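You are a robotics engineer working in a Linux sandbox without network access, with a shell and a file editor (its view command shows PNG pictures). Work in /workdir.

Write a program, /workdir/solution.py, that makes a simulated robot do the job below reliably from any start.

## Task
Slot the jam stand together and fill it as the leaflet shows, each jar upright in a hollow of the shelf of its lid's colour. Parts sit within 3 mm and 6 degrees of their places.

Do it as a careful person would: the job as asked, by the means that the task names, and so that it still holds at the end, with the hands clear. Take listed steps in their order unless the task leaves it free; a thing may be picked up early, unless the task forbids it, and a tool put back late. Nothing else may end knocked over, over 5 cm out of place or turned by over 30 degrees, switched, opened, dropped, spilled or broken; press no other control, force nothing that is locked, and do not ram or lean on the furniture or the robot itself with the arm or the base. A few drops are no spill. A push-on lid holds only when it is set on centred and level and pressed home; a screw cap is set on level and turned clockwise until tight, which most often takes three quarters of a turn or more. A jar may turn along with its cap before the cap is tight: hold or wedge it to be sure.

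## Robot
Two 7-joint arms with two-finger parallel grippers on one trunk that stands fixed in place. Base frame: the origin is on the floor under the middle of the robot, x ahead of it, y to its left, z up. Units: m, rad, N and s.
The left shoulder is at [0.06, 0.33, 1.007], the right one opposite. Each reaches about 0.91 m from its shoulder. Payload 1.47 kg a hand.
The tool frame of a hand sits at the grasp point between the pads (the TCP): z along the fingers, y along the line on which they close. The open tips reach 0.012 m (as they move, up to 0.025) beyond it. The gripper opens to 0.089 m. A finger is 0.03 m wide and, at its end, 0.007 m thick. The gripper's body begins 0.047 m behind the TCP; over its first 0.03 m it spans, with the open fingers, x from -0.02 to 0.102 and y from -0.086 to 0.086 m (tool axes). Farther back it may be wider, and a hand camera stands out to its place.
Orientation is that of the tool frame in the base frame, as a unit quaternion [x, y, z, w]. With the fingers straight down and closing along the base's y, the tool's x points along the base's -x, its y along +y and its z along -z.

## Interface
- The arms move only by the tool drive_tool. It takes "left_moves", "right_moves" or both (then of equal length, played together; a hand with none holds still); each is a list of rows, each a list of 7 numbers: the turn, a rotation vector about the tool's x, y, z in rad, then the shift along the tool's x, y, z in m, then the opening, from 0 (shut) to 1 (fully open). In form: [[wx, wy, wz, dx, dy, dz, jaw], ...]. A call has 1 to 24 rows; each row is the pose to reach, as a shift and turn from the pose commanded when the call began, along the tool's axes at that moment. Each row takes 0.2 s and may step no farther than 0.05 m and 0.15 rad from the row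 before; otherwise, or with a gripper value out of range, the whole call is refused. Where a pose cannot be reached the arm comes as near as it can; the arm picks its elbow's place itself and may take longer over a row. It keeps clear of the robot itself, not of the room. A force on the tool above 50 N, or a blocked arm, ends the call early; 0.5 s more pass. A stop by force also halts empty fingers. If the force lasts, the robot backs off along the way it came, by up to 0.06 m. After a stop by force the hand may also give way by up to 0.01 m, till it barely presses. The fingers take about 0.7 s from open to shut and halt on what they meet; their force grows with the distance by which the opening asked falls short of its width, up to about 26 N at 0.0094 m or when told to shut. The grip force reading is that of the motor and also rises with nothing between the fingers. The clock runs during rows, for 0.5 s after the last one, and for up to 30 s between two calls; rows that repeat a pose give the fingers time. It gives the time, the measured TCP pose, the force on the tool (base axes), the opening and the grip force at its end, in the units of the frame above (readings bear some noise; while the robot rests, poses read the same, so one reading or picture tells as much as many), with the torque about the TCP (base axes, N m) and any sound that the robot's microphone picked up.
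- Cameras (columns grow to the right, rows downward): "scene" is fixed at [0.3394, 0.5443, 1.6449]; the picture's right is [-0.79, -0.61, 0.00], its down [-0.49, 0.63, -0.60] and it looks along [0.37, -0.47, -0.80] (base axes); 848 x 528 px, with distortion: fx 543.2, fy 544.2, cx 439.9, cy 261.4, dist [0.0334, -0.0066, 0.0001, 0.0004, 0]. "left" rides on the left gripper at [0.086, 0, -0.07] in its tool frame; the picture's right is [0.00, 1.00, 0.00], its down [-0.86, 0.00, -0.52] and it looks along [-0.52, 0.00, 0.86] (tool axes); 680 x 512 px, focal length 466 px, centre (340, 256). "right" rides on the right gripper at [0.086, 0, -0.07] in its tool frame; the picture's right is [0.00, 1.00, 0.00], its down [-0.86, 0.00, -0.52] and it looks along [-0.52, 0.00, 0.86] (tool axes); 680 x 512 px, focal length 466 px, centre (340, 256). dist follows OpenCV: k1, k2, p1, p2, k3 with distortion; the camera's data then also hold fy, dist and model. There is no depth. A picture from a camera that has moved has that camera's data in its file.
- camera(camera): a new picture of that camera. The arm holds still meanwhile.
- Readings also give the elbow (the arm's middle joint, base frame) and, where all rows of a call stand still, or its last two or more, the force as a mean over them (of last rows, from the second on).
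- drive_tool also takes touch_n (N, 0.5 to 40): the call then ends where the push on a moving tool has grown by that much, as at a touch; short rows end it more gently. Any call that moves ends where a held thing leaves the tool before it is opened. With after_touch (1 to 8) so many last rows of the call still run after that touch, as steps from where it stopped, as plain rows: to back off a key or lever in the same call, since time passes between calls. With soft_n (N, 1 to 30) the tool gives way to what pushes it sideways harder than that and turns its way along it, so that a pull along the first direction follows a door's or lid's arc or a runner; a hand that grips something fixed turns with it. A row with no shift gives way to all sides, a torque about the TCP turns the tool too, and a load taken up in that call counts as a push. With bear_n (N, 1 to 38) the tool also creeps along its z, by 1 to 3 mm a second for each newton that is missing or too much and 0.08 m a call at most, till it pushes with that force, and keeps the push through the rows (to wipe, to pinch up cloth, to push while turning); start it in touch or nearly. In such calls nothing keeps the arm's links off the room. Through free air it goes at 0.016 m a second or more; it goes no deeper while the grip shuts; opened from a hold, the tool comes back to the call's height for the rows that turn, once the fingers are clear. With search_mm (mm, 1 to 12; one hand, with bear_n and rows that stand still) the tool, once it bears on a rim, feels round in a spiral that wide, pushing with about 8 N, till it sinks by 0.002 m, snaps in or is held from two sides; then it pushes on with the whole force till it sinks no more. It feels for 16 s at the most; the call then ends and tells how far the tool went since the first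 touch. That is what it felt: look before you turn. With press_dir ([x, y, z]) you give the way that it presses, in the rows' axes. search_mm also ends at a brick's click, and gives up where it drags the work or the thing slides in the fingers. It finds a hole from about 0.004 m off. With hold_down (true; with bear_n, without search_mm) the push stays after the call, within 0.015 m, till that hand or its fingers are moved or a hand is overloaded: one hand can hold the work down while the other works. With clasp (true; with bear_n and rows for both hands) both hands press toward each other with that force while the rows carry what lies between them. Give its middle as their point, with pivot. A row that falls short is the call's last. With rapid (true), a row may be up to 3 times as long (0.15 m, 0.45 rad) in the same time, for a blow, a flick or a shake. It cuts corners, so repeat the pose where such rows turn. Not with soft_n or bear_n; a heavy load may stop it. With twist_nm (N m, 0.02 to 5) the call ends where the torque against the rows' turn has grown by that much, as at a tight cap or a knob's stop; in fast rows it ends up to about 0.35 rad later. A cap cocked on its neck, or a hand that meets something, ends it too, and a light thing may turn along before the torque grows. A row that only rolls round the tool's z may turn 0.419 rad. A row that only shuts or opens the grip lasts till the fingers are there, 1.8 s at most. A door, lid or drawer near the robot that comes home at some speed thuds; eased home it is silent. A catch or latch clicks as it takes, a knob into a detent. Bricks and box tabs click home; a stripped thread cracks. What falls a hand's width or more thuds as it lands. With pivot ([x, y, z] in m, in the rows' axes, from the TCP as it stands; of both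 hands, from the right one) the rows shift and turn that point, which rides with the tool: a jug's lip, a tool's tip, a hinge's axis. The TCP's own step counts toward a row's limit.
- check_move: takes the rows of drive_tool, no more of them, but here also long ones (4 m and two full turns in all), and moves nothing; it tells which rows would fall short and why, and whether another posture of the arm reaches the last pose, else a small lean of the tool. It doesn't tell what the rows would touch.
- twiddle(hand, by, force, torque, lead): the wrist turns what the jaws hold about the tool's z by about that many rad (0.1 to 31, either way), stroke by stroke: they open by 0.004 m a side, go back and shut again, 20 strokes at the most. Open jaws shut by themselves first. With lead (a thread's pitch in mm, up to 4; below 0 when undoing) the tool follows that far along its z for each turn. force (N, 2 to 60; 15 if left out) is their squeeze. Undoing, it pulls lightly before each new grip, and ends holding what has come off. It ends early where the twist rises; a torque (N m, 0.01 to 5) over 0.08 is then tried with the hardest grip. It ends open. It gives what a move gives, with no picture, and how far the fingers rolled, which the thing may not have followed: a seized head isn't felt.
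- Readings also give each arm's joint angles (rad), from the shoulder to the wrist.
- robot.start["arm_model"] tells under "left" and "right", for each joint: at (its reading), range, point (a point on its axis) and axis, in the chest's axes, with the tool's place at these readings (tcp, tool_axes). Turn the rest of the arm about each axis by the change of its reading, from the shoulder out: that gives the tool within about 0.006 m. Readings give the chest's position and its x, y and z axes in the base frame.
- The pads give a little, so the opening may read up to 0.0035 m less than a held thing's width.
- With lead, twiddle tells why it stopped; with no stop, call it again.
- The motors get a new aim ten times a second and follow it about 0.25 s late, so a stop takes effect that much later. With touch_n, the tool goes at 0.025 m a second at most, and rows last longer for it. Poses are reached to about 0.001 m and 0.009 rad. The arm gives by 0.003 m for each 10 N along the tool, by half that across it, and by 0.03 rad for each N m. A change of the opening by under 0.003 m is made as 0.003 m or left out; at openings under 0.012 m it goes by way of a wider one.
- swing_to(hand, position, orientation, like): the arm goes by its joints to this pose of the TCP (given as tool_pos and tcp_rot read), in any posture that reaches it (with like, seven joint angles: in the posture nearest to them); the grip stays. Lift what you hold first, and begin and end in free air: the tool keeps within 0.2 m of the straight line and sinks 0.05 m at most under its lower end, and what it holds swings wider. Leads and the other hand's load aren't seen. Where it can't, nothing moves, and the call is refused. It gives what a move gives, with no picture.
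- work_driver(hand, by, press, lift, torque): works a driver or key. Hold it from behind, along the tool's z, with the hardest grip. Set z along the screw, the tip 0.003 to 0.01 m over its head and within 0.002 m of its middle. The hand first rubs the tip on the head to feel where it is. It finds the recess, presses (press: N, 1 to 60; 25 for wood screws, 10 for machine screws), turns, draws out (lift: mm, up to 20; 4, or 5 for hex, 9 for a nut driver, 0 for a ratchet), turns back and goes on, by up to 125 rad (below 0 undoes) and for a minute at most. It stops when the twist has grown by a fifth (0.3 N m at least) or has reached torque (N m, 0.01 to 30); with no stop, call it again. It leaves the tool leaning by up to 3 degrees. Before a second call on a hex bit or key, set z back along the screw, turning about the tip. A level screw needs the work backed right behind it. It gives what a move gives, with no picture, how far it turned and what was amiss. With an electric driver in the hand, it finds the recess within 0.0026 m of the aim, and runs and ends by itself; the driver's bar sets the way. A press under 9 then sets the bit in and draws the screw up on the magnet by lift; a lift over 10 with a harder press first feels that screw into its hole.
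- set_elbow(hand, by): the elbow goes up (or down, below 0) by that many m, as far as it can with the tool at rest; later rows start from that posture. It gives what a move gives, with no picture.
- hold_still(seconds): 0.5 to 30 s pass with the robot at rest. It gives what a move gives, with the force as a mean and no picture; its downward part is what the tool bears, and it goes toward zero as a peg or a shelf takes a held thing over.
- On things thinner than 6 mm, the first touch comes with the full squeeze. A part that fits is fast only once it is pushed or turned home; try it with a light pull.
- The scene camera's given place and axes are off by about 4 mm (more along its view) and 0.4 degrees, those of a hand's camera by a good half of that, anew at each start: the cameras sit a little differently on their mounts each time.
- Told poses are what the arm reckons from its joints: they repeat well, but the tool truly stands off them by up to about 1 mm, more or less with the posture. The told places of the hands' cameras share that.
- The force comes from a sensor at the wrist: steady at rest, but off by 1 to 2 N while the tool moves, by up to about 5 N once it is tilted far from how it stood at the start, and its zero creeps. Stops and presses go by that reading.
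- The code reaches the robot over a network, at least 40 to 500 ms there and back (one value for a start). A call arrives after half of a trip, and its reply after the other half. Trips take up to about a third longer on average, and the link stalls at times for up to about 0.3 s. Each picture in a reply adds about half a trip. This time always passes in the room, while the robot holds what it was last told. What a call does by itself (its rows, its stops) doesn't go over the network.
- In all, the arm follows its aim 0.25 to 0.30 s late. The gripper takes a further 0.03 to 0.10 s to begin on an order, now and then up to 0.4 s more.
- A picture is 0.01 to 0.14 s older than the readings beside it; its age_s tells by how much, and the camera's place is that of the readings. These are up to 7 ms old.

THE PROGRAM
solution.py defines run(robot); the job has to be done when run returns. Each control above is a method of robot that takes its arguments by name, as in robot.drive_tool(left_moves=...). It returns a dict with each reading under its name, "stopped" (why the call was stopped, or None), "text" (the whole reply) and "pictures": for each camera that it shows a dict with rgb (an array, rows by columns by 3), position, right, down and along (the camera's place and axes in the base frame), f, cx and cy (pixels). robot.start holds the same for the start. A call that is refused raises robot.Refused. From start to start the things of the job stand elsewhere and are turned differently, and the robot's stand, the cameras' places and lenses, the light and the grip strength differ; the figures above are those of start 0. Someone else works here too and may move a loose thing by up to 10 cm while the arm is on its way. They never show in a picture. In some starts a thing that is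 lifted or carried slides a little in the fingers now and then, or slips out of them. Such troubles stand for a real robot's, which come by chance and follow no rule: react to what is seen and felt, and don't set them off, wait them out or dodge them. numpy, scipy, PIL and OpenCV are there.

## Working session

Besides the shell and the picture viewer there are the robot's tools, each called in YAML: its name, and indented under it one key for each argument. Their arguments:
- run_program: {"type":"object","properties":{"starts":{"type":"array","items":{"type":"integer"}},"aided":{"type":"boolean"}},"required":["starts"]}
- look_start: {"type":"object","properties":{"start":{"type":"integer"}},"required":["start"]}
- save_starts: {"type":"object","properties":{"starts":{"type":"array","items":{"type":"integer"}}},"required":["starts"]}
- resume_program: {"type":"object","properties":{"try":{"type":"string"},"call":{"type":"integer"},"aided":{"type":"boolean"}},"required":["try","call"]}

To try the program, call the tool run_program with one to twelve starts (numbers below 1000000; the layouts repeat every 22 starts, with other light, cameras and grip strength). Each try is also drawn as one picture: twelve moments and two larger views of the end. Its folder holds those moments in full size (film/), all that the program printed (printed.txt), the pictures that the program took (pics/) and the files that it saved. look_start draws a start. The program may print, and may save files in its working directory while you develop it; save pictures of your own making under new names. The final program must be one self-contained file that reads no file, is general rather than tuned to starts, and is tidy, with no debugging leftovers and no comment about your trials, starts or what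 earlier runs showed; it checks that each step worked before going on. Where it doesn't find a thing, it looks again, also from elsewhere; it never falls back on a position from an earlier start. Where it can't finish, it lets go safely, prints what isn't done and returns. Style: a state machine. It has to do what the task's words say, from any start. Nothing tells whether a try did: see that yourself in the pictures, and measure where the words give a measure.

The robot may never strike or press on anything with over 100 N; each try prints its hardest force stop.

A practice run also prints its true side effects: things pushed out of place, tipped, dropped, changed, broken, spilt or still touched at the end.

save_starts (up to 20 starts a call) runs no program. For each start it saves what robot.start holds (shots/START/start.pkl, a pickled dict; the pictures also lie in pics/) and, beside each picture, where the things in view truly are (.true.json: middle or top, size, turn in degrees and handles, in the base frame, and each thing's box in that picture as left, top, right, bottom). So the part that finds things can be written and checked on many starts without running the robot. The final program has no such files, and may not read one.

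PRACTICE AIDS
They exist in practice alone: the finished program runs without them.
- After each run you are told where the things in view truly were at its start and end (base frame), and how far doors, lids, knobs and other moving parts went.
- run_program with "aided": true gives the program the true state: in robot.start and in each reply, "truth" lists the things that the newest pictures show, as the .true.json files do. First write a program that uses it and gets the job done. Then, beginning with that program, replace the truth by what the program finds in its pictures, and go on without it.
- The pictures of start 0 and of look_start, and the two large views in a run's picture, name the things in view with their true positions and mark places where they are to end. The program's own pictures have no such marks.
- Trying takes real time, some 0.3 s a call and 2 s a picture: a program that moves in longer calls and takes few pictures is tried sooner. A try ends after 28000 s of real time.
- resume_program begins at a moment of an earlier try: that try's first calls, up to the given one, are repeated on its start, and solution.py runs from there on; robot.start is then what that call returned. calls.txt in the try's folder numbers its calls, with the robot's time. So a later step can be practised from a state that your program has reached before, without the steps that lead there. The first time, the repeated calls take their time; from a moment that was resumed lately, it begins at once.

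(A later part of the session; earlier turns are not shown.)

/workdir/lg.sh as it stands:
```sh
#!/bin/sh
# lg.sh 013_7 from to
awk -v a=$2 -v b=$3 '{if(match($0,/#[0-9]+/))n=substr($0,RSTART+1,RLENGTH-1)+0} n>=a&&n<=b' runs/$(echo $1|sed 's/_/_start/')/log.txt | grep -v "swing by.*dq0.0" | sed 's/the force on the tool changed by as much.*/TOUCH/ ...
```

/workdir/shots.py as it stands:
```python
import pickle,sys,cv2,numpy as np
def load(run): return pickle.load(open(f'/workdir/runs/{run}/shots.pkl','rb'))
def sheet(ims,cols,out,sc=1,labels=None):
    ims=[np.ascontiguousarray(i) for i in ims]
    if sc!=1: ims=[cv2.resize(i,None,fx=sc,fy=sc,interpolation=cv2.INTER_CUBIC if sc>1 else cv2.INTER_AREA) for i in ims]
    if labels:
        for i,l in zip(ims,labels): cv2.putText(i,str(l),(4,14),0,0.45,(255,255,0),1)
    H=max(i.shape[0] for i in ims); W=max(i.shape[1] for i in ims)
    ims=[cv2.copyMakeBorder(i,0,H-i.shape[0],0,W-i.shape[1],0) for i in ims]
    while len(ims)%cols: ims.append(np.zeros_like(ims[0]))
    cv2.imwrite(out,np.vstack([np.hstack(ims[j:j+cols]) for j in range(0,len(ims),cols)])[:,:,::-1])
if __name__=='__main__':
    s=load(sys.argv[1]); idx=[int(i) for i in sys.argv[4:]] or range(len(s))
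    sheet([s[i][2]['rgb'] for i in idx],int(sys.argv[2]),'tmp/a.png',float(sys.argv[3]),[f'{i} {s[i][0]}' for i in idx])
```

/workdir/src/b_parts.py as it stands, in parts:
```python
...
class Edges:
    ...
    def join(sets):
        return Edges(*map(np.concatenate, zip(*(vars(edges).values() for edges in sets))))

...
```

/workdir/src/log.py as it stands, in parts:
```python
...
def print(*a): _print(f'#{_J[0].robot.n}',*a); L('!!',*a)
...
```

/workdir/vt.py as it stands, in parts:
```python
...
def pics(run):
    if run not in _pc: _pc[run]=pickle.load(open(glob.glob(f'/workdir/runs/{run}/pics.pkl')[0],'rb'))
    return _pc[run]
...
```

View /workdir/tmp/a.png

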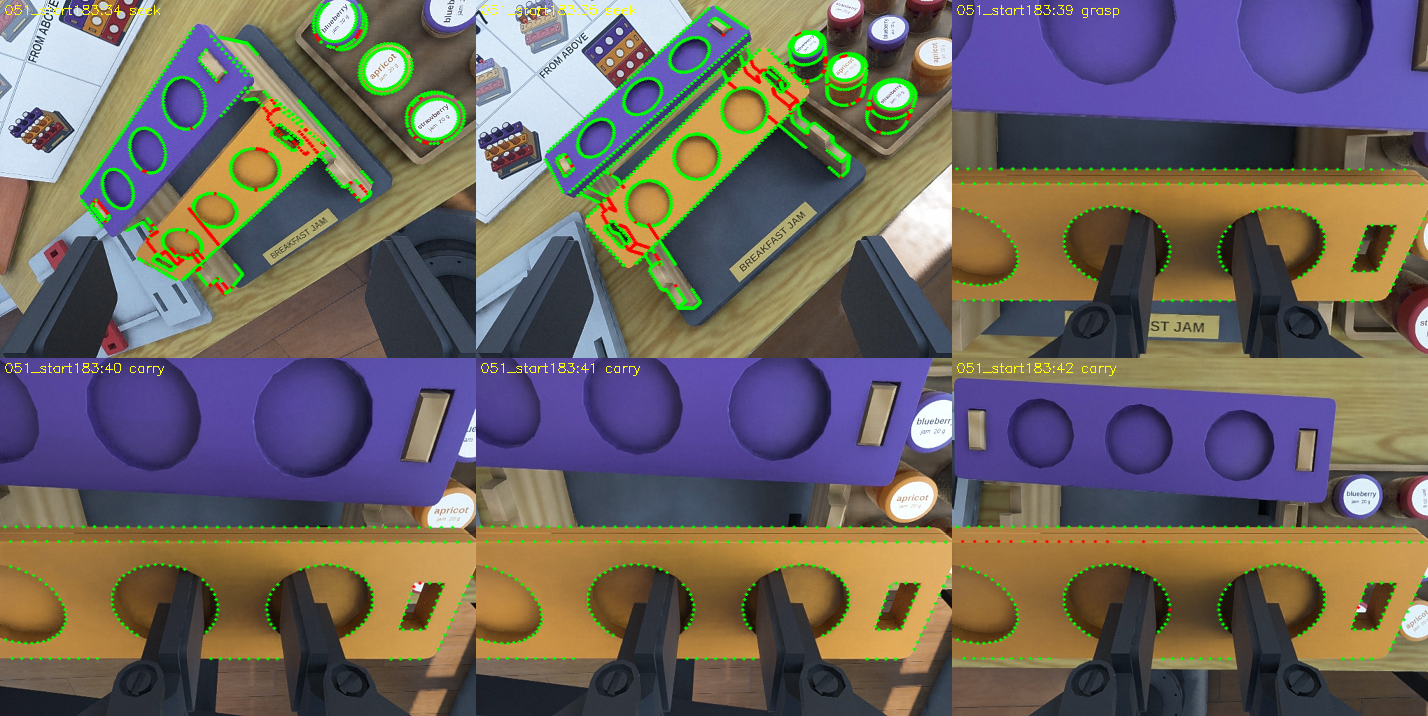

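```bash
cd /workdir && cat > tmp/t183.py <<'E'
exec(open('/workdir/vt.py').read())
P=pics('051_start183')
print(P[39]['truth'][0])
for i in list(range(33,len(P))):
    p=P[i]; t=p['truth'] or []
    def pos(x): return next(v for k,v in x.items() if k.startswith(('middle','top','pos')))
    print(i,p['n'],p['state'],[ (x['name'][:7],np.round(np.array(pos(x))*1e3).astype(int).tolist(),np.round(np.array(next(v for k,v in x.items() if k.startswith('size')))*1e3).astype(int).tolist()) for x in t if any(k in x['name'] for k in('side','purple jar sh'))])
E
python3 tmp/t183.py 2>&1 | cut -c1-260; ./lg.sh 051_183 200 340 | grep -vE "^  #[0-9]+ t.* (T3|T5)" | cut -c1-150 | head -150
```

```text
{'name': 'slate foot', 'centre': [0.609, 0.018, 0.76], 'size': [0.23, 0.21, 0.02], 'yaw': -78.0, 'tilt': 0, 'foot_top_z': [0.75, 0.77]}
Traceback (most recent call last):
  File "/workdir/tmp/t183.py", line 7, in <module>
    print(i,p['n'],p['state'],[ (x['name'][:7],np.round(np.array(pos(x))*1e3).astype(int).tolist(),np.round(np.array(next(v for k,v in x.items() if k.startswith('size')))*1e3).astype(int).tolist()) for x in t if any(k in x['name'] for k in('side','purple jar s
                                                                 ~~~^^^
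  File "/workdir/tmp/t183.py", line 6, in pos
    def pos(x): return next(v for k,v in x.items() if k.startswith(('middle','top','pos')))
                       ~~~~^^^^^^^^^^^^^^^^^^^^^^^^^^^^^^^^^^^^^^^^^^^^^^^^^^^^^^^^^^^^^^^^
StopIteration
  #200 pic 48 right
     fit shelf n228 s0.91 d[-1.1 1.1 3.1 -0.0 0.1 0.0]
SEAT #200 t365
  #201 t368 r n10  at[592.1 -14.5 894.5] home[-0.1 0.1 25.1] F[-0.2 0.3 -0.9] w31.2  [0.8 0.3 -0.2 2.0 -0.2 0.4 0.5]
  #203 pic 49 right
     fit shelf n228 s0.95 d[0.7 -0.1 -1.4 -0.1 -0.2 0.1]
  #204 t371 r n1  at[592.1 -14.7 886.3] home[-0.4 -0.0 16.8] F[-0.6 1.0 1.2] w31.2  
  #207 t375 r n1  at[593.0 -15.1 887.2] home[0.5 -0.4 17.7] F[-0.3 0.3 -1.0] w31.2  
  #209 pic 50 right
     fit shelf n228 s0.95 d[-0.1 0.5 0.5 0.1 -0.0 -0.0]
  #210 t376 r n1  at[592.8 -14.8 886.4] home[0.3 -0.2 16.9] F[-0.4 0.5 -0.4] w31.2  
  #213 t380 r n1  at[592.5 -14.6 886.5] home[-0.0 -0.0 17.0] F[-0.2 0.5 -1.0] w31.2  
!! SEAT: the orange shelf does not go in
RECOVER #213 t380
CARRY #213 t380
  #214 t383 r n12  at[592.7 -15.0 1029.7] err[0.2 -0.4 0.2] F[-0.1 0.2 -1.1] w31.2  [0.8 0.2 -0.2 1.8 -0.1 0.8 0.4]
  #216 pic 51 right
     fit shelf n230 s0.90 d[-0.6 0.1 0.7 0.2 -0.0 -0.0]
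SEAT #216 t384
  #217 t387 r n11  at[592.8 -14.5 894.3] home[0.3 -0.1 24.8] F[-0.3 0.4 -0.8] w31.2  [0.7 0.3 -0.2 2.0 -0.2 0.4 0.5]
  #219 pic 52 right
     fit shelf n227 s0.96 d[0.4 0.8 -1.6 -0.1 -0.2 -0.0]
  #220 t389 r n1  at[593.0 -14.2 886.0] home[0.3 0.2 16.4] F[-0.4 0.7 -0.4] w31.2  
  #223 t392 r n1  at[592.7 -14.0 886.2] home[0.0 0.4 16.6] F[-0.3 0.5 -0.9] w31.2  
  #225 pic 53 right
     fit shelf n228 s0.96 d[1.3 -0.8 0.4 0.2 0.0 0.1]
  #226 t394 r n1  at[592.8 -13.6 885.7] home[0.1 0.7 16.2] F[-0.4 0.6 -0.1] w31.2  
  #229 t397 r n1  at[592.8 -14.2 886.2] home[0.1 0.1 16.7] F[-0.3 0.4 -1.2] w31.2  
!! SEAT: the orange shelf does not go in
RECOVER #229 t397
  #230 t398 r n2  at[592.9 -14.2 886.7] err[0.2 0.1 -0.0] F[-0.3 0.5 -1.1] w31.2  
  #232 t401 r n2  at[592.7 -14.8 885.5] err[0.0 -0.5 0.1] F[-0.5 0.5 -0.4] w43.6  
  #233 t402 r n3  at[592.7 -14.3 965.3] err[0.0 0.0 -0.1] F[-0.4 0.4 -0.4] w43.6  
     forget orange shelf [593.9 15.4 868.9]
SEEK #233 t402
  #234 t404 r n5  at[592.8 -14.5 1099.9] err[0.1 -0.2 -0.1] F[-0.2 0.3 -0.3] w43.6  
  #235 t407 r swing by[-261.9 -565.1 50.4] dq1.5 off0.0 
  #236 t409 r n5  at[329.4 -580.2 1150.5] err[-0.6 -0.2 0.5] F[-0.4 0.4 -0.4] w43.6  
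  #237 t413 l swing by[236.7 -678.2 -49.9] dq1.8 off0.3 
  #238 t415 l n9  at[567.0 -97.9 1010.7] err[-0.1 0.5 0.1] F[0.5 0.1 -0.3] w88.8  [1.1 0.6 -0.4 1.3 -0.3 1.2 0.2]
  #239 pic 54 left
  #240 t420 l n14  at[447.5 10.8 985.8] err[-0.3 0.2 -0.1] F[0.3 0.4 -1.0] w88.8  [1.3 -0.3 -0.5 2.5 -1.7 0.5 1.5]
  #241 pic 55 left
  #242 t424 l n15  at[516.7 152.4 985.3] err[-0.2 0.8 -0.6] F[0.3 0.1 -1.1] w88.8  [1.7 -0.6 -1.6 2.3 -2.4 -0.2 1.9]
  #243 pic 56 left
     fit stand n774 s0.45 d[0.6 0.2 -0.6 0.4 0.7 1.8]
     fit stand n960 s0.46 d[-0.4 -0.8 28.1 -1.2 1.9 2.7]
     fit stand n785 s0.48 d[-0.8 -0.5 -4.0 -1.0 0.2 1.3]
     found orange shelf at[591.1 17.4 859.0] z[-44.6 -3.0 89.4]
     fit shelf n945 s0.91 d[1.4 -56.7 -25.6 -4.1 -1.6 5.5]
     fit shelf n846 s0.97 d[0.4 0.0 -0.0 0.0 -0.0 0.0]
     fit jar n384 s0.86 d[-6.3 -1.1 -0.0 0.3 -0.3 -0.1]
     fit jar n249 s0.94 d[-3.8 -1.8 -0.0 0.3 -0.3 0.1]
     fit jar n214 s0.90 d[4.6 -2.9 -0.0 0.2 -0.5 0.1]
     fit side n333 s0.89 d[0.1 1.9 -1.9 -0.4 0.1 -0.0]
     fit side n331 s0.25 d[0.0 -6.1 3.0 0.1 -0.3 0.0]
     fit stand n1180 s0.85 d[0.5 0.1 -0.3 -0.1 0.2 0.0]
     fit stand n1314 s0.88 d[0.1 0.6 0.1 0.2 -0.2 0.2]
     fit stand n1104 s0.88 d[0.4 -0.1 -1.1 -0.4 -0.2 0.1]
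     fit shelf n944 s0.93 d[-0.3 -1.4 -1.6 -0.0 -0.0 0.0]
     fit shelf n845 s0.97 d[1.1 0.5 0.2 -0.0 0.0 0.0]
     fit jar n218 s0.91 d[-1.5 1.7 0.0 0.1 0.1 -0.2]
     fit jar n249 s0.94 d[1.7 -1.1 -0.0 -0.0 -0.0 -0.2]
     fit jar n386 s0.88 d[2.5 0.9 -0.0 -0.0 -0.0 -0.1]
     fit side n345 s0.89 d[0.1 1.9 -1.3 -0.4 -0.1 0.0]
     fit side n333 s0.25 d[0.0 -6.2 2.3 0.1 -0.4 0.0]
PLAN #243 t424
INSPECT #243 t424
  #244 t455 l n4  at[516.2 151.3 1099.6] err[-0.7 -0.3 -0.4] F[0.3 0.1 -1.1] w88.8  
  #245 t459 l swing by[66.5 -247.8 0.2] dq2.2 off0.2 
  #246 t461 l n6  at[582.9 -95.9 1060.4] err[0.3 0.6 0.0] F[0.3 -0.1 0.0] w88.8  
  #247 pic 57 left
  #248 t464 l n14  at[463.8 12.5 1035.6] err[0.5 0.1 -0.1] F[0.3 0.1 -0.6] w88.8  [1.3 -0.3 -0.5 2.4 -1.5 0.6 1.3]
  #249 pic 58 left
  #250 t468 l n15  at[532.6 153.5 1035.9] err[0.3 0.1 -0.2] F[0.2 -0.1 -0.9] w88.8  [1.5 -0.9 -1.3 2.5 -1.1 0.1 0.6]
  #251 pic 59 left
     fit stand n357 s0.69 d[0.0 0.2 -1.8 0.3 -0.1 -0.1]
     fit stand n401 s0.70 d[-0.1 -0.1 0.4 -0.2 0.1 -0.0]
     fit stand n330 s0.76 d[-0.3 0.5 -1.6 -0.5 -0.4 0.3]
     fit shelf n885 s0.89 d[-1.3 -0.2 -0.7 -0.0 -0.3 0.0]
     fit shelf n856 s0.98 d[2.2 0.2 -0.9 -0.1 -0.2 0.1]
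     fit jar n277 s0.92 d[1.2 -0.9 -0.0 -0.4 0.2 0.1]
     fit jar n398 s0.86 d[-0.5 2.7 0.0 -0.3 0.2 -0.1]
     fit jar n273 s0.91 d[-5.9 6.0 0.0 -0.3 0.2 -0.1]
     fit side n325 s0.87 d[-0.3 1.5 0.3 0.0 -0.0 0.2]
     fit side n285 s0.37 d[-1.4 -4.5 -4.2 0.4 1.7 -0.7]
     fit stand n1165 s0.87 d[-0.3 -0.1 0.8 -0.1 0.1 -0.1]
     fit stand n1273 s0.87 d[0.0 0.3 -0.8 0.1 -0.2 0.2]
     fit stand n1082 s0.87 d[-0.2 -0.4 0.0 -0.1 -0.0 0.1]
     fit shelf n885 s0.90 d[-1.3 0.3 0.2 -0.0 -0.0 -0.0]
     fit shelf n855 s0.98 d[-0.8 0.1 0.0 -0.0 0.0 0.0]
     fit jar n276 s0.93 d[-0.6 2.4 -0.0 0.0 -0.0 -0.1]
     fit jar n273 s0.91 d[2.4 -1.2 0.0 -0.0 -0.0 0.0]
     fit jar n398 s0.85 d[1.1 -0.2 0.0 0.0 0.0 0.1]
     fit side n325 s0.88 d[0.2 -0.0 0.2 0.0 0.0 0.1]
     fit side n291 s0.38 d[-1.8 -5.9 -4.3 0.4 1.7 -0.8]
     forget side [628.4 -76.2 770.0]
     found side at[626.4 -89.1 782.9] z[-3.1 18.5 98.2]
  off si[-4.5 -0.2 0.0]
PRESS #251 t468
!! press [('4.4', 'side', 1)]
PRESS #251 t468
!! press [('4.4', 'side', 1)]
PRESS #251 t468
!! press [('4.4', 'side', 1)]
PLAN #251 t468
  == side left cost 2.6 lean 15 at[-0.0 -64.3 40.2] w9 from[626.4 -89.1 782.9] to[628.5 -76.2 770.2] 
APPROACH #251 t468
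  #252 t500 l n3  at[532.2 153.1 1100.7] err[-0.1 -0.3 0.7] F[0.4 0.3 -0.9] w19.6  
  #253 t502 l swing by[26.0 -305.6 -0.8] dq1.6 off0.5 
  #254 t505 l n13  at[558.3 -152.7 930.2] err[0.0 -0.1 -0.3] F[0.4 0.4 -0.6] w19.6  [0.9 0.6 -0.1 1.4 -0.1 0.8 1.0]
  #256 pic 60 left
     fit side n90 s0.90 d[-0.2 -1.2 -2.4 -0.1 0.7 0.1]
  #257 t509 l n11  at[561.0 -81.1 881.3] err[0.4 0.1 -0.1] F[0.4 0.5 -0.7] w19.6  [0.8 0.5 -0.1 1.8 -0.1 0.6 1.0]
  #258 pic 61 left
     fit side n51 s0.85 d[0.2 -0.0 0.1 -0.1 -0.2 -0.0]
GRASP #258 t509
  #260 t514 l n2  at[562.3 -92.1 822.7] err[0.0 0.3 0.2] F[0.1 0.4 -0.6] w9.2  
  #261 pic 62 left
     fit side n0 s0.00 d[0.0 -0.0 0.0 -0.0 -0.0 0.0]
  #262 t516 l n1  at[562.5 -91.1 841.2] err[0.2 1.3 -1.3] F[-0.2 2.5 -3.6] w9.2  
CARRY #263 t517
  #264 t521 l n16  at[565.5 -129.2 871.2] err[-0.1 -0.4 0.5] F[0.0 0.4 0.7] w8.8  [0.9 0.7 -0.1 1.3 -0.2 0.9 1.1]
  #266 pic 63 left
     fit side n46 s0.31 d[0.2 -0.4 -0.1 -0.2 -0.0 -0.0]
     fit side n42 s0.44 d[-2.2 2.6 -0.1 1.0 1.2 -0.1]
     fit side n47 s0.51 d[-68.3 38.2 5.3 -1.8 -4.3 -3.7]
     fit side n48 s0.44 d[-32.7 25.5 3.4 -1.0 -2.2 -3.6]
     fit side n46 s0.51 d[-3.4 32.6 6.2 -1.6 -0.2 -2.1]
     fit side n52 s0.50 d[-71.7 27.2 9.9 -1.6 -7.1 -8.7]
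     fit side n52 s0.51 d[-101.4 -23.1 -11.2 1.8 -11.2 -14.8]
     fit side n56 s0.70 d[-9.4 -15.1 -3.3 0.9 8.9 -6.7]
     fit side n52 s0.68 d[-21.9 -14.9 -4.7 1.0 7.6 -4.0]
     fit side n82 s0.65 d[200.4 44.0 15.4 -2.6 2.3 5.3]
!! CARRY: the side has slid in the fingers
RECOVER #266 t522
CARRY #266 t522
  #267 t526 l n6  at[565.9 -129.1 891.7] err[0.3 -0.3 1.0] F[0.4 0.3 -1.4] w8.8  
  #269 pic 64 left
     fit stand n125 s0.76 d[-0.1 -0.0 -0.2 -0.2 0.6 0.2]
GAUGE #269 t526
  #270 t529 r swing by[368.3 294.0 -50.9] dq0.9 off0.1 
  #271 t531 r n6  at[697.0 -287.9 1074.9] err[0.2 -0.4 0.0] F[-0.2 0.9 0.2] w88.8  
  #272 pic 65 right
     fit stand n275 s0.49 d[0.3 -0.3 0.7 -0.5 0.1 -0.5]
!! GAUGE: the other hand's camera does not find its bearings
RECOVER #272 t531
CARRY #272 t531
  #273 t533 r n1  at[696.3 -287.2 1099.3] err[-0.5 0.3 -0.7] F[0.1 0.6 -0.2] w88.8  
  #274 t534 r swing by[-367.0 -293.3 50.4] dq0.9 off0.0 
```

```bash
cd /workdir && cat > tmp/t183.py <<'E'
exec(open('/workdir/vt.py').read())
P=pics('051_start183')
for i in list(range(29,62)):
    p=P[i]; t=p['truth'] or []
    print(i,p['n'],p['state'],' '.join(f"{x['name'][:4]}{np.round(np.array(x['centre'])*1e3).astype(int).tolist()}t{x['tilt']}" for x in t if any(k in x['name'] for k in('side','purple jar sh','orange jar sh'))))
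E
python3 tmp/t183.py 2>&1 | cut -c1-200 | head -16; python3 - <<'E'
exec(open('/workdir/vt.py').read())
import cv2
P=pics('051_start183')
ims=[]
for i,(x0,y0) in ((38,(440,150)),(39,(440,230)),(40,(440,0)),(37,(400,130))):
    im=P[i]['pic']['rgb']
    if im.ndim<3: im=cv2.imdecode(im,1)
    ims.append(cv2.resize(im[y0:y0+240,x0:x0+240],None,fx=2.5,fy=2.5,interpolation=cv2.INTER_CUBIC))
cv2.imwrite('/workdir/tmp/a.png',np.vstack([np.hstack(ims[:2]),np.hstack(ims[2:])])[:,:,::-1])
E
```

```text
29 118 inspect step[590, 113, 817]t1 step[629, -75, 817]t0 oran[553, 511, 768]t0 purp[668, 32, 867]t0
30 120 inspect step[590, 113, 817]t1 step[629, -75, 817]t0 oran[553, 511, 768]t0 purp[668, 32, 867]t0
31 125 approach step[590, 113, 817]t1 step[629, -75, 817]t0 oran[553, 511, 768]t0 purp[668, 32, 867]t0
32 127 approach step[590, 113, 817]t1 step[629, -75, 817]t0 oran[553, 511, 768]t0 purp[668, 32, 867]t0
33 131 grasp step[590, 113, 817]t1 step[629, -75, 817]t0 oran[553, 511, 768]t0 purp[668, 32, 867]t0
34 140 seek step[590, 113, 817]t1 step[629, -76, 816]t0 oran[596, 16, 848]t25 purp[669, 31, 867]t0
35 142 seek step[590, 113, 817]t1 step[629, -76, 816]t0 oran[596, 16, 848]t25 purp[669, 31, 867]t0
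36 144 seek step[590, 113, 817]t1 step[629, -76, 816]t0 oran[596, 16, 848]t25 purp[669, 31, 867]t0
37 151 approach step[590, 113, 817]t1 step[629, -76, 816]t0 oran[596, 16, 848]t25 purp[669, 31, 867]t0
38 153 approach step[590, 113, 817]t1 step[629, -76, 816]t0 oran[596, 16, 848]t25 purp[669, 31, 867]t0
39 157 grasp step[590, 113, 817]t0 step[629, -76, 817]t0 oran[596, 16, 848]t25 purp[669, 31, 867]t0
40 162 carry step[589, 115, 817]t3 step[624, -80, 828]t11 oran[605, 17, 900]t0 purp[666, 35, 873]t3
41 165 carry step[589, 115, 817]t3 step[624, -80, 828]t11 oran[604, 17, 920]t0 purp[666, 35, 873]t3
42 168 carry step[589, 115, 817]t3 step[624, -80, 828]t11 oran[596, 16, 948]t25 purp[666, 35, 873]t3
43 171 seat step[589, 115, 817]t3 step[624, -80, 828]t11 oran[595, 16, 865]t25 purp[666, 35, 873]t3
44 177 seat step[589, 115, 817]t2 step[624, -80, 828]t11 oran[595, 16, 865]t25 purp[666, 35, 873]t3
```

View /workdir/tmp/a.png

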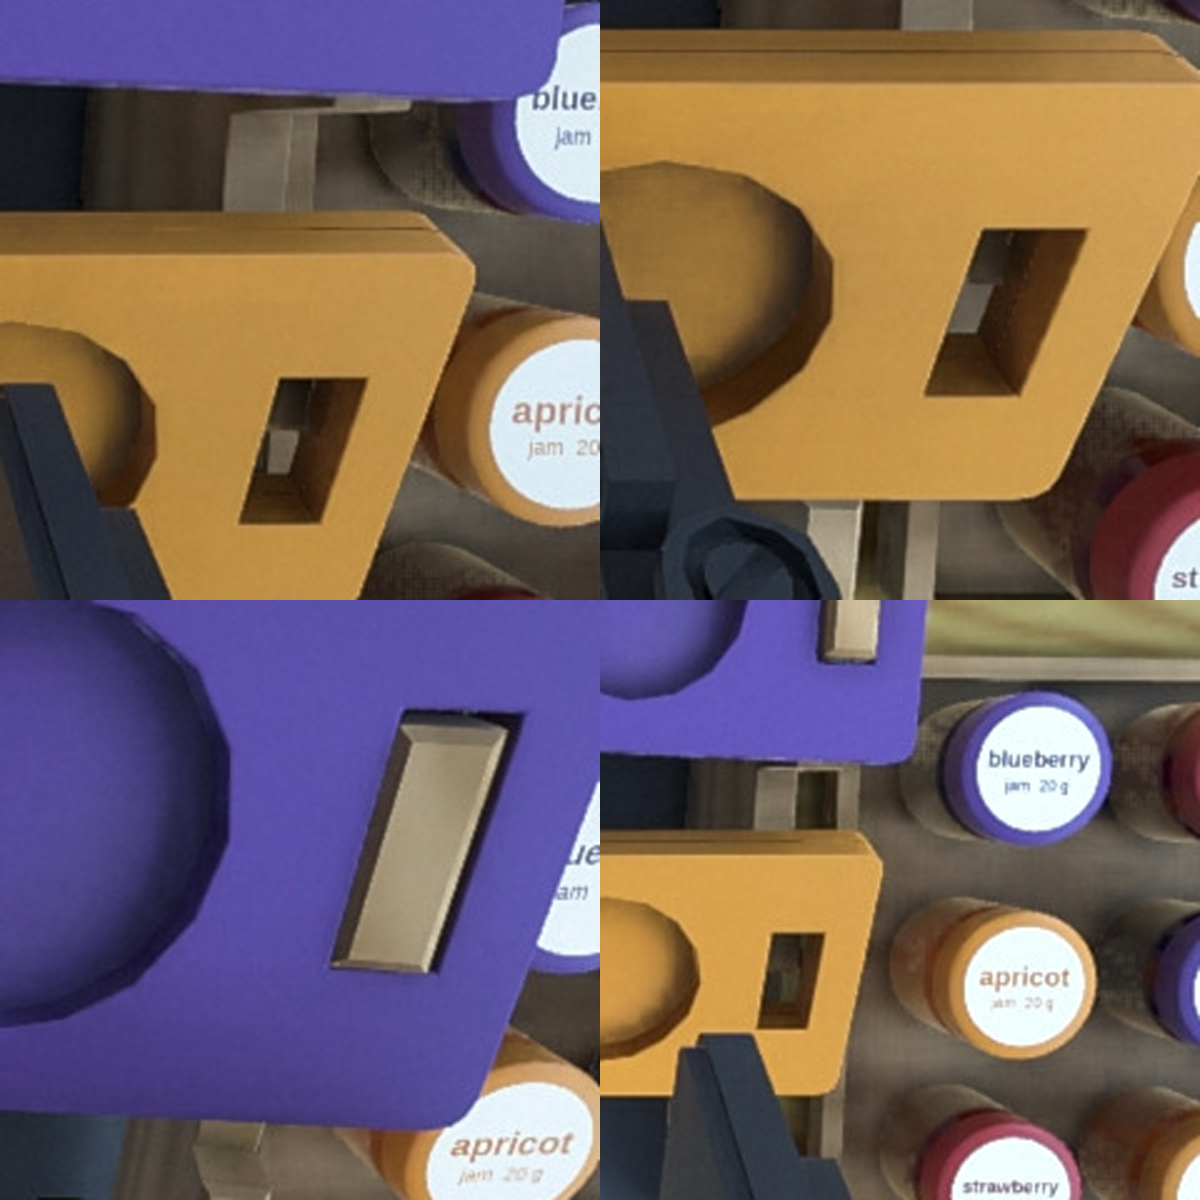

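```bash
cd /workdir && cat src/e_arm.py src/f_world.py
```

```text
# ---------------------------------------------------------------- one arm

SQUEEZE = 10 * MM
OUTWARD_GIVE = 0.38


class Setback(Exception):
    """A step has not worked out."""


class FellShort(Setback):
    """The arm has not reached a pose in the posture that it came in."""


def require(condition, trouble):
    if not condition:
        raise Setback(trouble)


class Arm:
    """Drives one arm and keeps its readings; `aim` is the pose last commanded, `grip` the width of its load."""

    def __init__(self, robot, hand):
        self.robot, self.hand = robot, hand
        self.kinematics = Kinematics(robot.start["arm_model"][hand], np.array(robot.start["chest position"]))
        side = np.sign(self.kinematics.shoulder[1])
        self.rest = pose((0.33, 0.58 * side, 1.15), hand_down(0.7 * side))
        self.mount, self.calibrated = np.eye(4), False
        self.note(robot.start)
        self.aim, self.opening, self.grip = self.pose, FULL_OPENING, None
        self.first_view = View(robot.start["pictures"][hand])
        self.camera_place = inverse(self.pose) @ self.first_view.told

    def note(self, reply):
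        place, quaternion, self.width, self.joints, self.elbow = (
            reply[f"{self.hand}_{name}"] for name in ("tool_pos", "tcp_rot", "gripper_width", "joint angles", "elbow"))
        self.pose = pose(place, Rotation.from_quat(quaternion).as_matrix())

    def boxes(self):
        """The room that the gripper and the forearm take up."""
        forearm = rod(np.array(self.elbow), apply(self.pose, (0, 0, -WRIST_TO_TCP[2])), 0.07)
        return Boxes.join([gripper_boxes(self.width).grown(3 * MM).at(self.pose), forearm])

    def holding(self):
        return self.grip is not None and abs(self.width - self.grip) < 4 * MM

    def drive(self, waypoints, pace=0.04, **touch):
        """Move through the poses; False if a touch that was asked for has ended the move."""
        path = []
        for A, B in zip([self.aim, *waypoints], waypoints):
            distance, angle = gap(A, B)
            count = int(max(distance / pace, angle / 0.14)) + 1
            path += [blend(A, B, (k + 1) / count) for k in range(count)]
        for first in range(0, len(path), 24):
            leg = path[first:first + 24]
            rows = [[*twist_of(inverse(self.aim) @ T).tolist(), self.opening / FULL_OPENING] for T in leg]
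            try:
                reply = self.robot.drive_tool(**{f"{self.hand}_moves": rows}, **touch)
            except self.robot.Refused as refusal:
                raise Setback(f"the move was refused: {refusal}") from refusal
            self.note(reply)
            passed = (blend(A, B, k / 50) for A, B in zip([self.aim, *leg], leg) for k in range(51))
            self.aim = min(passed, key=self.distance) if reply["stopped"] else leg[-1]
            if self.distance(self.aim) > 8 * MM:
                self.aim = self.pose
                if not reply["stopped"]:
                    raise FellShort("the arm fell short")
            require(self.grip is None or self.holding(), "the part left the fingers")
            if reply["stopped"]:
                require(touch, "the move was stopped")
                return False
        return True

    def distance(self, T):
        return apart(T, self.pose)

    def shift(self, vector, **options):
        return self.drive([moved(self.aim, vector)], **options)

    def push(self, vector, force):
        """Move by the vector with at most that force, making up for what the arm gives."""
        way, goal = vector / np.linalg.norm(vector), self.aim[:3, 3] + vector
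        for _ in range(3):
            short = (goal - self.pose[:3, 3]) @ way
            if short < 0.6 * MM or not self.shift(short * way, pace=3 * MM, touch_n=force):
                return

    def bear_down(self, home, force):
        """Go down to a pose and on till the force is there; as the arm gives outward under it, the aim draws in."""
        way = apply(level(0, 0, 0, self.kinematics.bearing(home[:3, 3])), (-OUTWARD_GIVE, 0, -1))
        self.drive([home, moved(home, (10 + 1.2 * force) * MM * way)], pace=3 * MM, touch_n=force)

    def rise(self, height):
        """Go up by that much, or as far as the arm can."""
        steps = np.linspace(0, height, 2 + int(height / 0.03))[1:] if height > 0 else []
        with contextlib.suppress(Setback):
            self.drive([self.kinematics.within_reach(moved(self.aim, step * UP)) for step in steps])

    def close_on(self, grasp):
        """Shut the fingers; where they don't find the grasp's width, open them again and return False."""
        self.set_opening(max(grasp.width - SQUEEZE, 0.0))
        self.grip = grasp.width
        if not self.holding():
            self.set_opening(grasp.opening)
        return self.holding()

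    def set_opening(self, opening):
        self.opening, self.grip = opening, None
        self.drive([self.aim, self.aim])

    def swing(self, T, joints):
        """Go by the joints to a pose that is given in absolute terms; False if the robot refuses."""
        try:
            self.note(self.robot.swing_to(hand=self.hand, position=T[:3, 3].tolist(), like=list(map(float, joints)),
                                          orientation=Rotation.from_matrix(T[:3, :3]).as_quat().tolist()))
        except self.robot.Refused:
            return False
        self.aim = T if self.distance(T) < 8 * MM else self.pose
        return True

    def is_high(self):
        return self.pose[2, 3] > SWING_HEIGHT - 0.04

    def heave(self):
        """Lift the hand by the shoulder alone, as the arm can in any posture."""
        ways = [[self.kinematics.tool_at(self.joints + way * angle * np.eye(7)[1]) for angle in np.arange(0, 0.6, 0.03)]
                for way in (-1, 1)]
        rising = max(ways, key=lambda poses: poses[1][2, 3])
        self.drive(list(itertools.takewhile(lambda T: T[2, 3] < SWING_HEIGHT + 0.01, rising)))

    def high_above(self, goal):
        return self.kinematics.within_reach(moved(goal, max(SWING_HEIGHT - goal[2, 3], 0) * UP))

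    def swing_over(self, goal):
        """Rise and go by the joints to a high goal, or to high above a low one, in the posture that suits it."""
        above = self.high_above(goal)
        posture = self.kinematics.best(goal) or self.kinematics.best(above)
        self.rise(SWING_HEIGHT - self.aim[2, 3])
        if not self.is_high():
            self.heave()
        return posture and self.is_high() and self.swing(above, posture[1])

    def turn_over(self, goal):
        """Swing over; where the robot refuses, go there in rows that turn the joints evenly."""
        if not self.swing_over(goal):
            posture = self.kinematics.best(self.high_above(goal))
            require(posture, "the place is out of reach")
            self.drive([self.high_above(self.kinematics.tool_at(joints))
                        for joints in np.linspace(self.joints, posture[1], 20)])

    def settle(self):
        """Command the aim anew, so that no error of relative moves remains."""
        self.swing(self.aim, self.joints)

    def twisted(self):
        posture = self.kinematics.best(self.aim)
        return posture is None or abs(posture[1] - self.joints).max() > 1.6

    def outlook(self, tool, picture=None):
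        """The camera's view from a tool pose; without a picture it only tells what would show."""
        view = copy.copy(self.first_view) if picture is None else View(picture)
        if picture is None:
            view.told = tool @ self.camera_place
        view.mount, view.screens = self.mount, gripper_boxes(self.width, camera=False).grown(2 * MM).at(tool)
        return view

    def sight_fingers(self, views):
        """One sighting of the open fingers from all the pictures, in the tool's frame; none if they don't show."""
        views = [copy.copy(view) for view in views]
        for view in views:
            view.told, view.screens = self.camera_place, NOTHING
        seen = refit(views, FINGERS, np.eye(4), spread(0.6, 0.6, 2, 2), NOTHING, reaches=(12, 8, 5, 3, 2, 2))
        return [(views[0], Part(FINGERS, None, np.eye(4)), seen)] if seen.support > 0.5 else []

    def look(self):
        return self.outlook(self.pose, self.robot.camera(camera=self.hand)["pictures"][self.hand])


# ---------------------------------------------------------------- what is known of the table

TABLE_Z = 0.75
TABLE = Boxes.of([(100, 1500, -1200, 1200, 700, TABLE_Z / MM)])
WORK_AREA = np.array([(0.22, -0.8), (1.0, 0.65)])
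KINDS = {FOOT: "foot", SIDE: "side", SHELF: "shelf", JAR: "jar"}
KIT = [(FOOT, None), *((SHELF, colour) for colour in STEP_Y), *2 * [(SIDE, None)],
       *3 * [(JAR, colour) for colour in STEP_Y]]
REST_HEIGHT = {FOOT: 20 * MM, SIDE: 18 * MM, SHELF: 23 * MM, JAR: 47 * MM}
SURE = {FOOT: 0.72, SIDE: 0.68, SHELF: 0.68, JAR: 0.58}
PROOF = {FOOT: 60, SIDE: 65, SHELF: 75, JAR: 40}
LABEL_PROOF = 30
OVERLAP = {FOOT: 6 * MM, SIDE: 6 * MM, SHELF: 6 * MM, JAR: 8 * MM}
DEPTH = {SIDE: TAB * MM, SHELF: (STEM + CROWN) * MM, JAR: HOLLOW_DEPTH * MM}
FACES = {FOOT: [], SIDE: [(0, 90, 0), (0, -90, 0), (0, 0, 0)], SHELF: [(0, 0, 0), (180, 0, 0), (90, 0, 0)],
         JAR: [(0, 0, 0), (180, 0, 0), (90, 0, 0)]}
LOOSE_DOUBT = {FOOT: spread(0.05, 0.2, 1.5, 0.3), SIDE: spread(0.7, 0.3, 0.7, 0.7),
               SHELF: spread(0.5, 0.5, 1.5, 1), JAR: spread(0.5, 0.1, 1.5, 1)}
POSTURE_DOUBT = spread(0.1, 0.2, 2, 0.7)
SWAY = np.diag([0.02 * DEG, 0.5 * DEG, 0.2 * DEG, 0.7 * MM, 0.5 * MM, 0.03 * MM])
HUES = {"red": 4, "orange": 43, "purple": 255}


@dataclass(eq=False)
class Part:
    shape: Shape
    colour: str
    pose: np.ndarray
    held: bool = False

    def __str__(self):
        return " ".join(filter(None, (self.colour, KINDS[self.shape])))

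    def has_fallen(self):
        return apart(self.pose, resting(self.shape, self.pose)) > 8 * MM


@dataclass(eq=False)
class Seat:
    """A place in the stand, in the foot's frame."""
    shape: Shape
    colour: str
    place: np.ndarray
    part: Part = None


def leaflet_seats():
    """The stand's places in the order of the leaflet."""
    seats = [Seat(SIDE, None, level(x * MM, 0, 0)) for x in (-SLOT_X, SLOT_X)]
    tops = {colour: level(0, y * MM, (STEP_Z[colour] + SHELF_THICKNESS) * MM) for colour, y in STEP_Y.items()}
    seats += [Seat(SHELF, colour, top) for colour, top in tops.items()]
    seats += [Seat(JAR, colour, top @ level(x * MM, 0, (JAR_HEIGHT - HOLLOW_DEPTH) * MM))
              for colour, top in tops.items() for x in HOLLOW_X]
    return seats


def tint(views, T, ring, z=0, share=1.0):
    """Median colour of the share of some points that is nearest to each camera, or None where they are hidden."""
    points, colours = apply(T, np.c_[ring, np.full(len(ring), z)] * MM), []
    for view in views:
        distance = np.linalg.norm(points - view.eye, axis=1)
        at = view.project(points[view.shows(points) & (distance <= np.quantile(distance, share))]).round().astype(int)
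        colours += list(view.rgb[at[:, 1], at[:, 0]])
    return np.median(colours, axis=0) if len(colours) > 5 else None


def shows_label(shape, T):
    return shape is JAR and T[2, 2] > 0.8


def colour_of(views, shape, T):
    """The colour of a shelf or of a jar's lid, or None if it has none of the kit's or lacks its white label."""
    rgb = None
    if shape is SHELF:
        rgb = tint(views, T, np.vstack([polygon(x, 0, 24, 16) for x in HOLLOW_X]))
    elif shows_label(shape, T):
        rgb, label = tint(views, T, polygon(0, 0, 16.8, 40)), tint(views, T, polygon(0, 0, 12.5, 40))
        if rgb is None or label is None or label.min() < 1.15 * rgb.min():
            return None
    elif shape is JAR:
        rgb = tint(views, T, polygon(0, 0, 19, 40), -5, 0.25)
    if rgb is None:
        return None
    hue, saturation, _ = cv2.cvtColor(np.float32([[rgb]]), cv2.COLOR_RGB2HSV)[0, 0]
    colour = min(HUES, key=lambda name: abs(wrap((hue - HUES[name]) * DEG)))
    return colour if saturation > 0.15 and abs(wrap((hue - HUES[colour]) * DEG)) < 40 * DEG else None


def resting(shape, T=np.eye(4)):
    """T, set level at the height at which the shape is laid out."""
    return level(*T[:2, 3], TABLE_Z + REST_HEIGHT[shape], yaw_of(T))


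def laid(shape, face, slope=(0, 0)):
    """A shape on one of its faces, with its middle over the origin and its lowest point level with that."""
    axes = turn((*slope, 0)) @ turn(np.array(face) * DEG)
    points = shape.edges.point @ axes.T
    low, high = points.min(0), points.max(0)
    return pose((*-(low + high)[:2] / 2, -low[2]), axes)


def fallen(shape, face, tilt):
    """Attitudes of a shape that has come down on a face, on top of anything, tilted any way."""
    heights = TABLE_Z + np.arange(0, 0.08 if tilt and shape is not JAR else 0.135, 0.018 if tilt else 0.011)
    return [moved(laid(shape, face, slope), height * UP)
            for slope in polygon(0, 0, tilt, 12 if tilt else 1) for height in heights]


def yaws_of(shape, face=(0, 0, 0)):
    return np.arange(0, 360, 3 if shape is not JAR else 15 if face[0] % 180 else 360) * DEG


def nearest_way(shape, T, like):
    """T, turned to that one of the shape's equal ways round which is nearest to `like`."""
    step = 2 * np.pi / SYMMETRY[shape] if shape is not JAR else 1e-6
    return T @ level(0, 0, 0, step * np.round(yaw_of(inverse(T) @ like) / step))


def around(place, reach):
    return np.array([place[:2] - reach, place[:2] + reach])


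class World:
    """The parts found so far, the stand's seats, and the berths in which the parts were laid out."""

    def __init__(self):
        self.parts, self.berths, self.lost = [], [], []
        self.seats = leaflet_seats()

    @property
    def foot(self):
        return next((part for part in self.parts if part.shape is FOOT), None)

    def stand(self):
        return [self.foot] + [seat.part for seat in self.seats if seat.part]

    def complete(self):
        return all(seat.part for seat in self.seats)

    def missing(self):
        return Counter(KIT) - Counter((part.shape, part.colour) for part in self.parts)

    def lacks(self, shape):
        return any(wanted is shape for wanted, _ in self.missing())

    def forget(self, part):
        self.parts = [other for other in self.parts if other is not part]
        self.lost.append(part)
        self.fill_seats()

    # -- what is in the way

    def solids(self, *but):
        return Boxes.join([TABLE] + [part.shape.boxes.at(part.pose) for part in self.parts if part not in but])

    def has_room(self, shape, T):
        """Whether a part can lie at T among the others; a jar may sink into a hollow and a side into the foot."""
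        body = shape.boxes.at(moved(T, DEPTH[JAR] * UP) if shape is JAR else T)
        return body.clearance(self.solids(shape is SIDE and self.foot)) > -OVERLAP[shape]

    def free_berths(self, part):
        """Poses in which a part can be set down: where its like stood; a jar also where a shelf lay or it lies."""
        poses = [berth.pose for berth in self.berths if berth.shape is part.shape]
        poses += [resting(JAR, berth.pose) for berth in self.berths if berth.shape is SHELF and part.shape is JAR]
        if part.shape is JAR and abs(part.pose[2, 2]) < 0.1:
            middle = pose(apply(part.pose, -JAR_HEIGHT / 2 * MM * UP))
            poses += [turned @ inverse(middle) @ part.pose for turned in ways_round(middle, 6)[1:]]
        return [T for T in poses if part.shape.boxes.at(moved(T, 5 * MM * UP)).clearance(self.solids(part)) > 2 * MM]

    def outward(self):
        """Level axes along the foot's edges, with x leading away from the robot."""
        return turn(wrap(4 * yaw_of(self.foot.pose)) / 4 * UP) if self.foot else np.eye(3)

    def backdrop(self):
        """The room beyond the foot that is left to the leaning leaflet."""
        if not self.foot:
            return NOTHING
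        beyond = pose((*self.foot.pose[:2, 3], TABLE_Z), self.outward()) @ pose((0.13, 0, 0), turn((0, 35 * DEG, 0)))
        return Boxes.of([(0, 250, -350, 350, 0, 330)]).at(beyond)

    def cover(self, part):
        """All that may hide a part's edges, or crowd them as a tab does its slot's."""
        in_slots = part.shape is SIDE and not part.held and part.pose[2, 2] > 0.98
        slots = Boxes.of([(-20, 20, -85, 85, -18, -0.5)] if in_slots else [])
        others = self.solids(part).at(pose(-MM * UP)).grown(np.array([2, 2, 0]) * MM)
        return Boxes.join([others, slots.at(part.pose)])

    def model(self, first, *others):
        """The shape that parts make together, in the frame of the first, and all that may hide it."""
        if not others:
            return first.shape, self.cover(first)
        placed = [(part.shape, inverse(first.pose) @ part.pose) for part in (first, *others)]
        edges = Edges.join(shape.edges.at(T) for shape, T in placed)
        tabs = Boxes.join(shape.boxes.at(T).grown(3 * MM) for shape, T in placed if shape in (SIDE, JAR))
        filled = (edges.tone < 0) & tabs.contain(edges.point)
        return (Shape(edges.only(~filled), Boxes.join(shape.boxes.at(T) for shape, T in placed)),
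                self.solids(first, *others))

    # -- finding and measuring

    def discover(self, views, shape, guesses, doubt, reaches=(6, 4, 3, 2)):
        """Add the missing parts of a shape that the pictures show near a guess, in a seat or where they were."""
        guesses = guesses + [self.goal(seat) for seat in self.seats if seat.shape is shape and self.is_ready(seat)]
        guesses += [part.pose for part in self.lost if part.shape is shape]

        def fitted(T):
            return fit(views, shape, T, doubt, self.cover(Part(shape, None, T)), reaches)

        fits = [seen for seen in map(fitted, guesses) if seen.support > 0.55]
        fits += [fitted(seen.pose @ SHELF_UNDERSIDE) for seen in fits if shape is SHELF]
        for seen in sorted(fits, key=lambda seen: -seen.proof):
            colour = colour_of(views, shape, seen.pose)
            free = self.has_room(shape, seen.pose)
            proof = seen.proof + LABEL_PROOF * shows_label(shape, seen.pose)
            if seen.support > SURE[shape] and proof > PROOF[shape] and free and (shape, colour) in self.missing():
                self.parts.append(Part(shape, colour, seen.pose))

    def discover_resting(self, views, area, shapes=KINDS, doubt=spread(0.3, 2, 4, 0.5)):
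        for shape in filter(self.lacks, shapes):
            maps = EdgeMaps(views, area, 2 * MM, 0.16, NOTHING)
            self.discover(views, shape, search(maps, shape, [resting(shape)], yaws_of(shape), 24), doubt)

    def discover_anyhow(self, views, area):
        """Search in every attitude: first in all that the pictures show, then only in what the known parts leave."""
        for others, shape in itertools.product((NOTHING, self.solids().grown(-2 * MM)), KINDS):
            if not self.lacks(shape):
                continue
            fine = EdgeMaps(views, area, 2 * MM, 0.05 if shape is JAR else 0.16, others)
            guesses = search(fine, shape, [resting(shape)], yaws_of(shape), 24)
            maps = fine if shape is JAR else EdgeMaps(views, area, 4 * MM, 0.16, others)
            for face, tilt in itertools.product(FACES[shape], np.array([0, 10, 20, 32, 45]) * DEG):
                guesses += search(maps, shape, fallen(shape, face, tilt), yaws_of(shape, face), 16)
            self.discover(views, shape, guesses, spread(5, 3, 4, 8), (12, 12, 8, 8, 6, 4, 3, 2))

    def firmness(self, view, parts):
        shape, cover = self.model(*parts)
        return firmness(view, shape, parts[0].pose, cover)

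    def measure(self, views, part, doubt, **options):
        """Refine a part's pose where the pictures show it there; returns the fit."""
        seen = refit(views, part.shape, part.pose, doubt, self.cover(part), **options)
        if seen.support > SURE[part.shape]:
            part.pose = seen.pose
        return seen

    def sees(self, view, part, doubt, **options):
        return self.measure([view], part, doubt, **options).support > SURE[part.shape]

    def find_stand(self, view):
        """The fit of all that is built so far, where it stood or where it has been moved to."""
        shape, cover = self.model(*self.stand())
        doubt = spread(0.05, 1, 3, 0.4)
        seen = refit([view], shape, resting(FOOT, self.foot.pose), doubt, cover)
        if seen.evidence > 0.6 or not seen.count:
            return seen
        maps = EdgeMaps([view], around(self.foot.pose[:3, 3], 0.14), 2 * MM, 0.16, cover)
        places = search(maps, shape, [resting(FOOT)], yaw_of(self.foot.pose) + np.arange(-60, 61, 2) * DEG, 6)
        fits = [fit([view], shape, T, doubt, cover) for T in places]
        return max([seen] + [f for f in fits if f.evidence > 0.7 and f.count > 100], key=lambda f: f.evidence)

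    def locate_stand(self, views):
        """Take the stand to where the pictures show it on average, and make them agree; False if unseen."""
        found = {view: seen.pose for view, seen in zip(views, map(self.find_stand, views)) if seen.evidence > 0.6}
        if found:
            was = self.foot.pose
            now = was @ from_twist(np.mean([twist_of(inverse(was) @ T) for T in found.values()], 0))
            for part in self.stand():
                part.pose = now @ inverse(was) @ part.pose
            for view, T in found.items():
                view.told = now @ inverse(T) @ view.told
        return bool(found)

    def align(self, view, parts, doubt, **options):
        """Correct a view's camera pose by the parts that it shows; False if it doesn't show them."""
        shape, cover = self.model(*parts)
        T = parts[0].pose
        seen = refit([view], shape, T, adjoint(pose(view.eye - T[:3, 3])) @ doubt, cover, **options)
        if seen.evidence > 0.55:
            view.told = T @ inverse(seen.pose) @ view.told
        return seen.evidence > 0.55

    def register(self, views):
        """Take out the arm's errors, which differ by millimetres from one posture to the next."""
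        of_stand = [view for view in views if self.foot and self.firmness(view, self.stand()) > 40]
        self.locate_stand(of_stand)
        for view in views:
            if view not in of_stand and self.parts and self.firmness(view, self.parts) > 100:
                self.align(view, self.parts, POSTURE_DOUBT)

    def measure_foot(self, views):
        """Measure the foot on its own, as the stand on it may sway by several millimetres."""
        fits = [fit(views, FOOT, self.foot.pose @ level(x * MM, 0, 0), LOOSE_DOUBT[FOOT], self.cover(self.foot))
                for x in (0, -4, 4, -8, 8)]
        seen = max(fits, key=lambda seen: seen.support)
        if seen.evidence > 0.6:
            self.foot.pose = seen.pose

    def measure_side(self, views, side):
        """Measure a side that is half hidden, beginning from its slots in the foot and the top shelf."""
        seat = next(seat for seat in self.seats if seat.part is side)
        shelf = next(part for part in self.stand() if part.shape is SHELF)
        sway, _, height = apply(inverse(self.foot.pose), shelf.pose[:3, 3])
        side.pose = self.foot.pose @ seat.place @ pose(axes=turn((0, sway / height, 0)))
        self.measure(views, side, adjoint(pose(axes=side.pose[:3, :3])) @ SWAY, starts=0, reaches=(4, 3, 2, 2))

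    def review(self, views, place):
        """Measure each part near a place that the pictures should show, and forget those that are gone."""
        near = [part for part in self.parts if np.linalg.norm(part.pose[:2, 3] - place[:2]) < 0.2]
        shown = [part for part in near if sum(self.firmness(view, [part]) for view in views) > 20]
        loaded = [bearer.part for seat in self.seats if seat.part for bearer in self.bearers(seat)]
        support = {}
        for aligned in (False, True) if shown else ():
            for view in views if aligned else []:
                self.align(view, shown, spread(0.1, 0.1, 0.4, 0.3), starts=0, reaches=(3, 2, 2))
            for part in sorted(shown, key=lambda part: (part.shape is SIDE, -part.pose[2, 3])):
                if part.shape is FOOT:
                    self.measure_foot(views)
                elif part.shape is SIDE and part in loaded:
                    self.measure_side(views, part)
                else:
                    support[part] = self.measure(views, part, LOOSE_DOUBT[part.shape], starts=6).support
        for part in support:
            if support[part] < 0.5 and part not in loaded:
                self.forget(part)

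    # -- the stand

    def bearers(self, seat):
        """The seats whose parts carry this one's."""
        below = {SIDE: None, SHELF: (SIDE, None), JAR: (SHELF, seat.colour)}[seat.shape]
        return [other for other in self.seats if (other.shape, other.colour) == below]

    def goal(self, seat):
        """Where a seat's part has to go in, as the parts that carry it stand."""
        bearers = self.bearers(seat)
        if seat.shape is SIDE:
            return self.foot.pose @ seat.place
        if seat.shape is JAR:
            shelf = nearest_way(SHELF, bearers[0].part.pose, self.foot.pose)
            return shelf @ inverse(bearers[0].place) @ seat.place
        a, b = (apply(side.part.pose, seat.place[:3, 3]) for side in bearers)
        return level(*(a + b)[:2] / 2, (self.foot.pose @ seat.place)[2, 3], np.arctan2(*(b - a)[1::-1]))

    def is_ready(self, seat):
        return self.foot and all(bearer.part for bearer in self.bearers(seat))

    def sits_in(self, part, seat):
        """Whether all of a part has entered a seat, if not yet gone home; the stand may sway."""
        if (part.shape, part.colour) != (seat.shape, seat.colour) or not self.is_ready(seat):
            return False
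        place = self.goal(seat) if seat.shape is JAR else self.foot.pose @ seat.place
        points = part.shape.edges.point
        off = abs(apply(inverse(nearest_way(part.shape, place, part.pose)) @ part.pose, points) - points).max(0)
        return (off < (14 * MM, 6 * MM, DEPTH[part.shape] - 2 * MM)).all()

    def fill_seats(self):
        for seat in self.seats:
            seat.part = next((part for part in self.parts if self.sits_in(part, seat)), None)

    def next_step(self):
        """The empty seats of the leaflet's first unfinished step, and the loose parts for them."""
        empty = [seat for seat in self.seats if seat.part is None]
        loose = [part for part in self.parts if part not in self.stand()]
        return [[thing for thing in things if (thing.shape, thing.colour) == (empty[0].shape, empty[0].colour)]
                for things in (empty, loose)]

    def faults(self):
        """(distance, seat, push) for each push that the sides, or the shelves on them, need to stand true.

        A sway of the whole stand is taken out at the top shelf.
        """
        filled = [seat for seat in self.seats if seat.part and seat.shape is not JAR]
        for seat in filter(lambda seat: seat.shape is filled[-1].shape, filled):
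            true = inverse(seat.part.pose) @ nearest_way(seat.shape, self.foot.pose @ seat.place, seat.part.pose)
            for push in PUSHES[seat.shape]:
                distance = (apply(true, push.spot) - push.spot) @ push.way
                if distance > push.slack and (push.way[2] or seat.colour in (None, "purple")):
                    yield distance, seat, push
```

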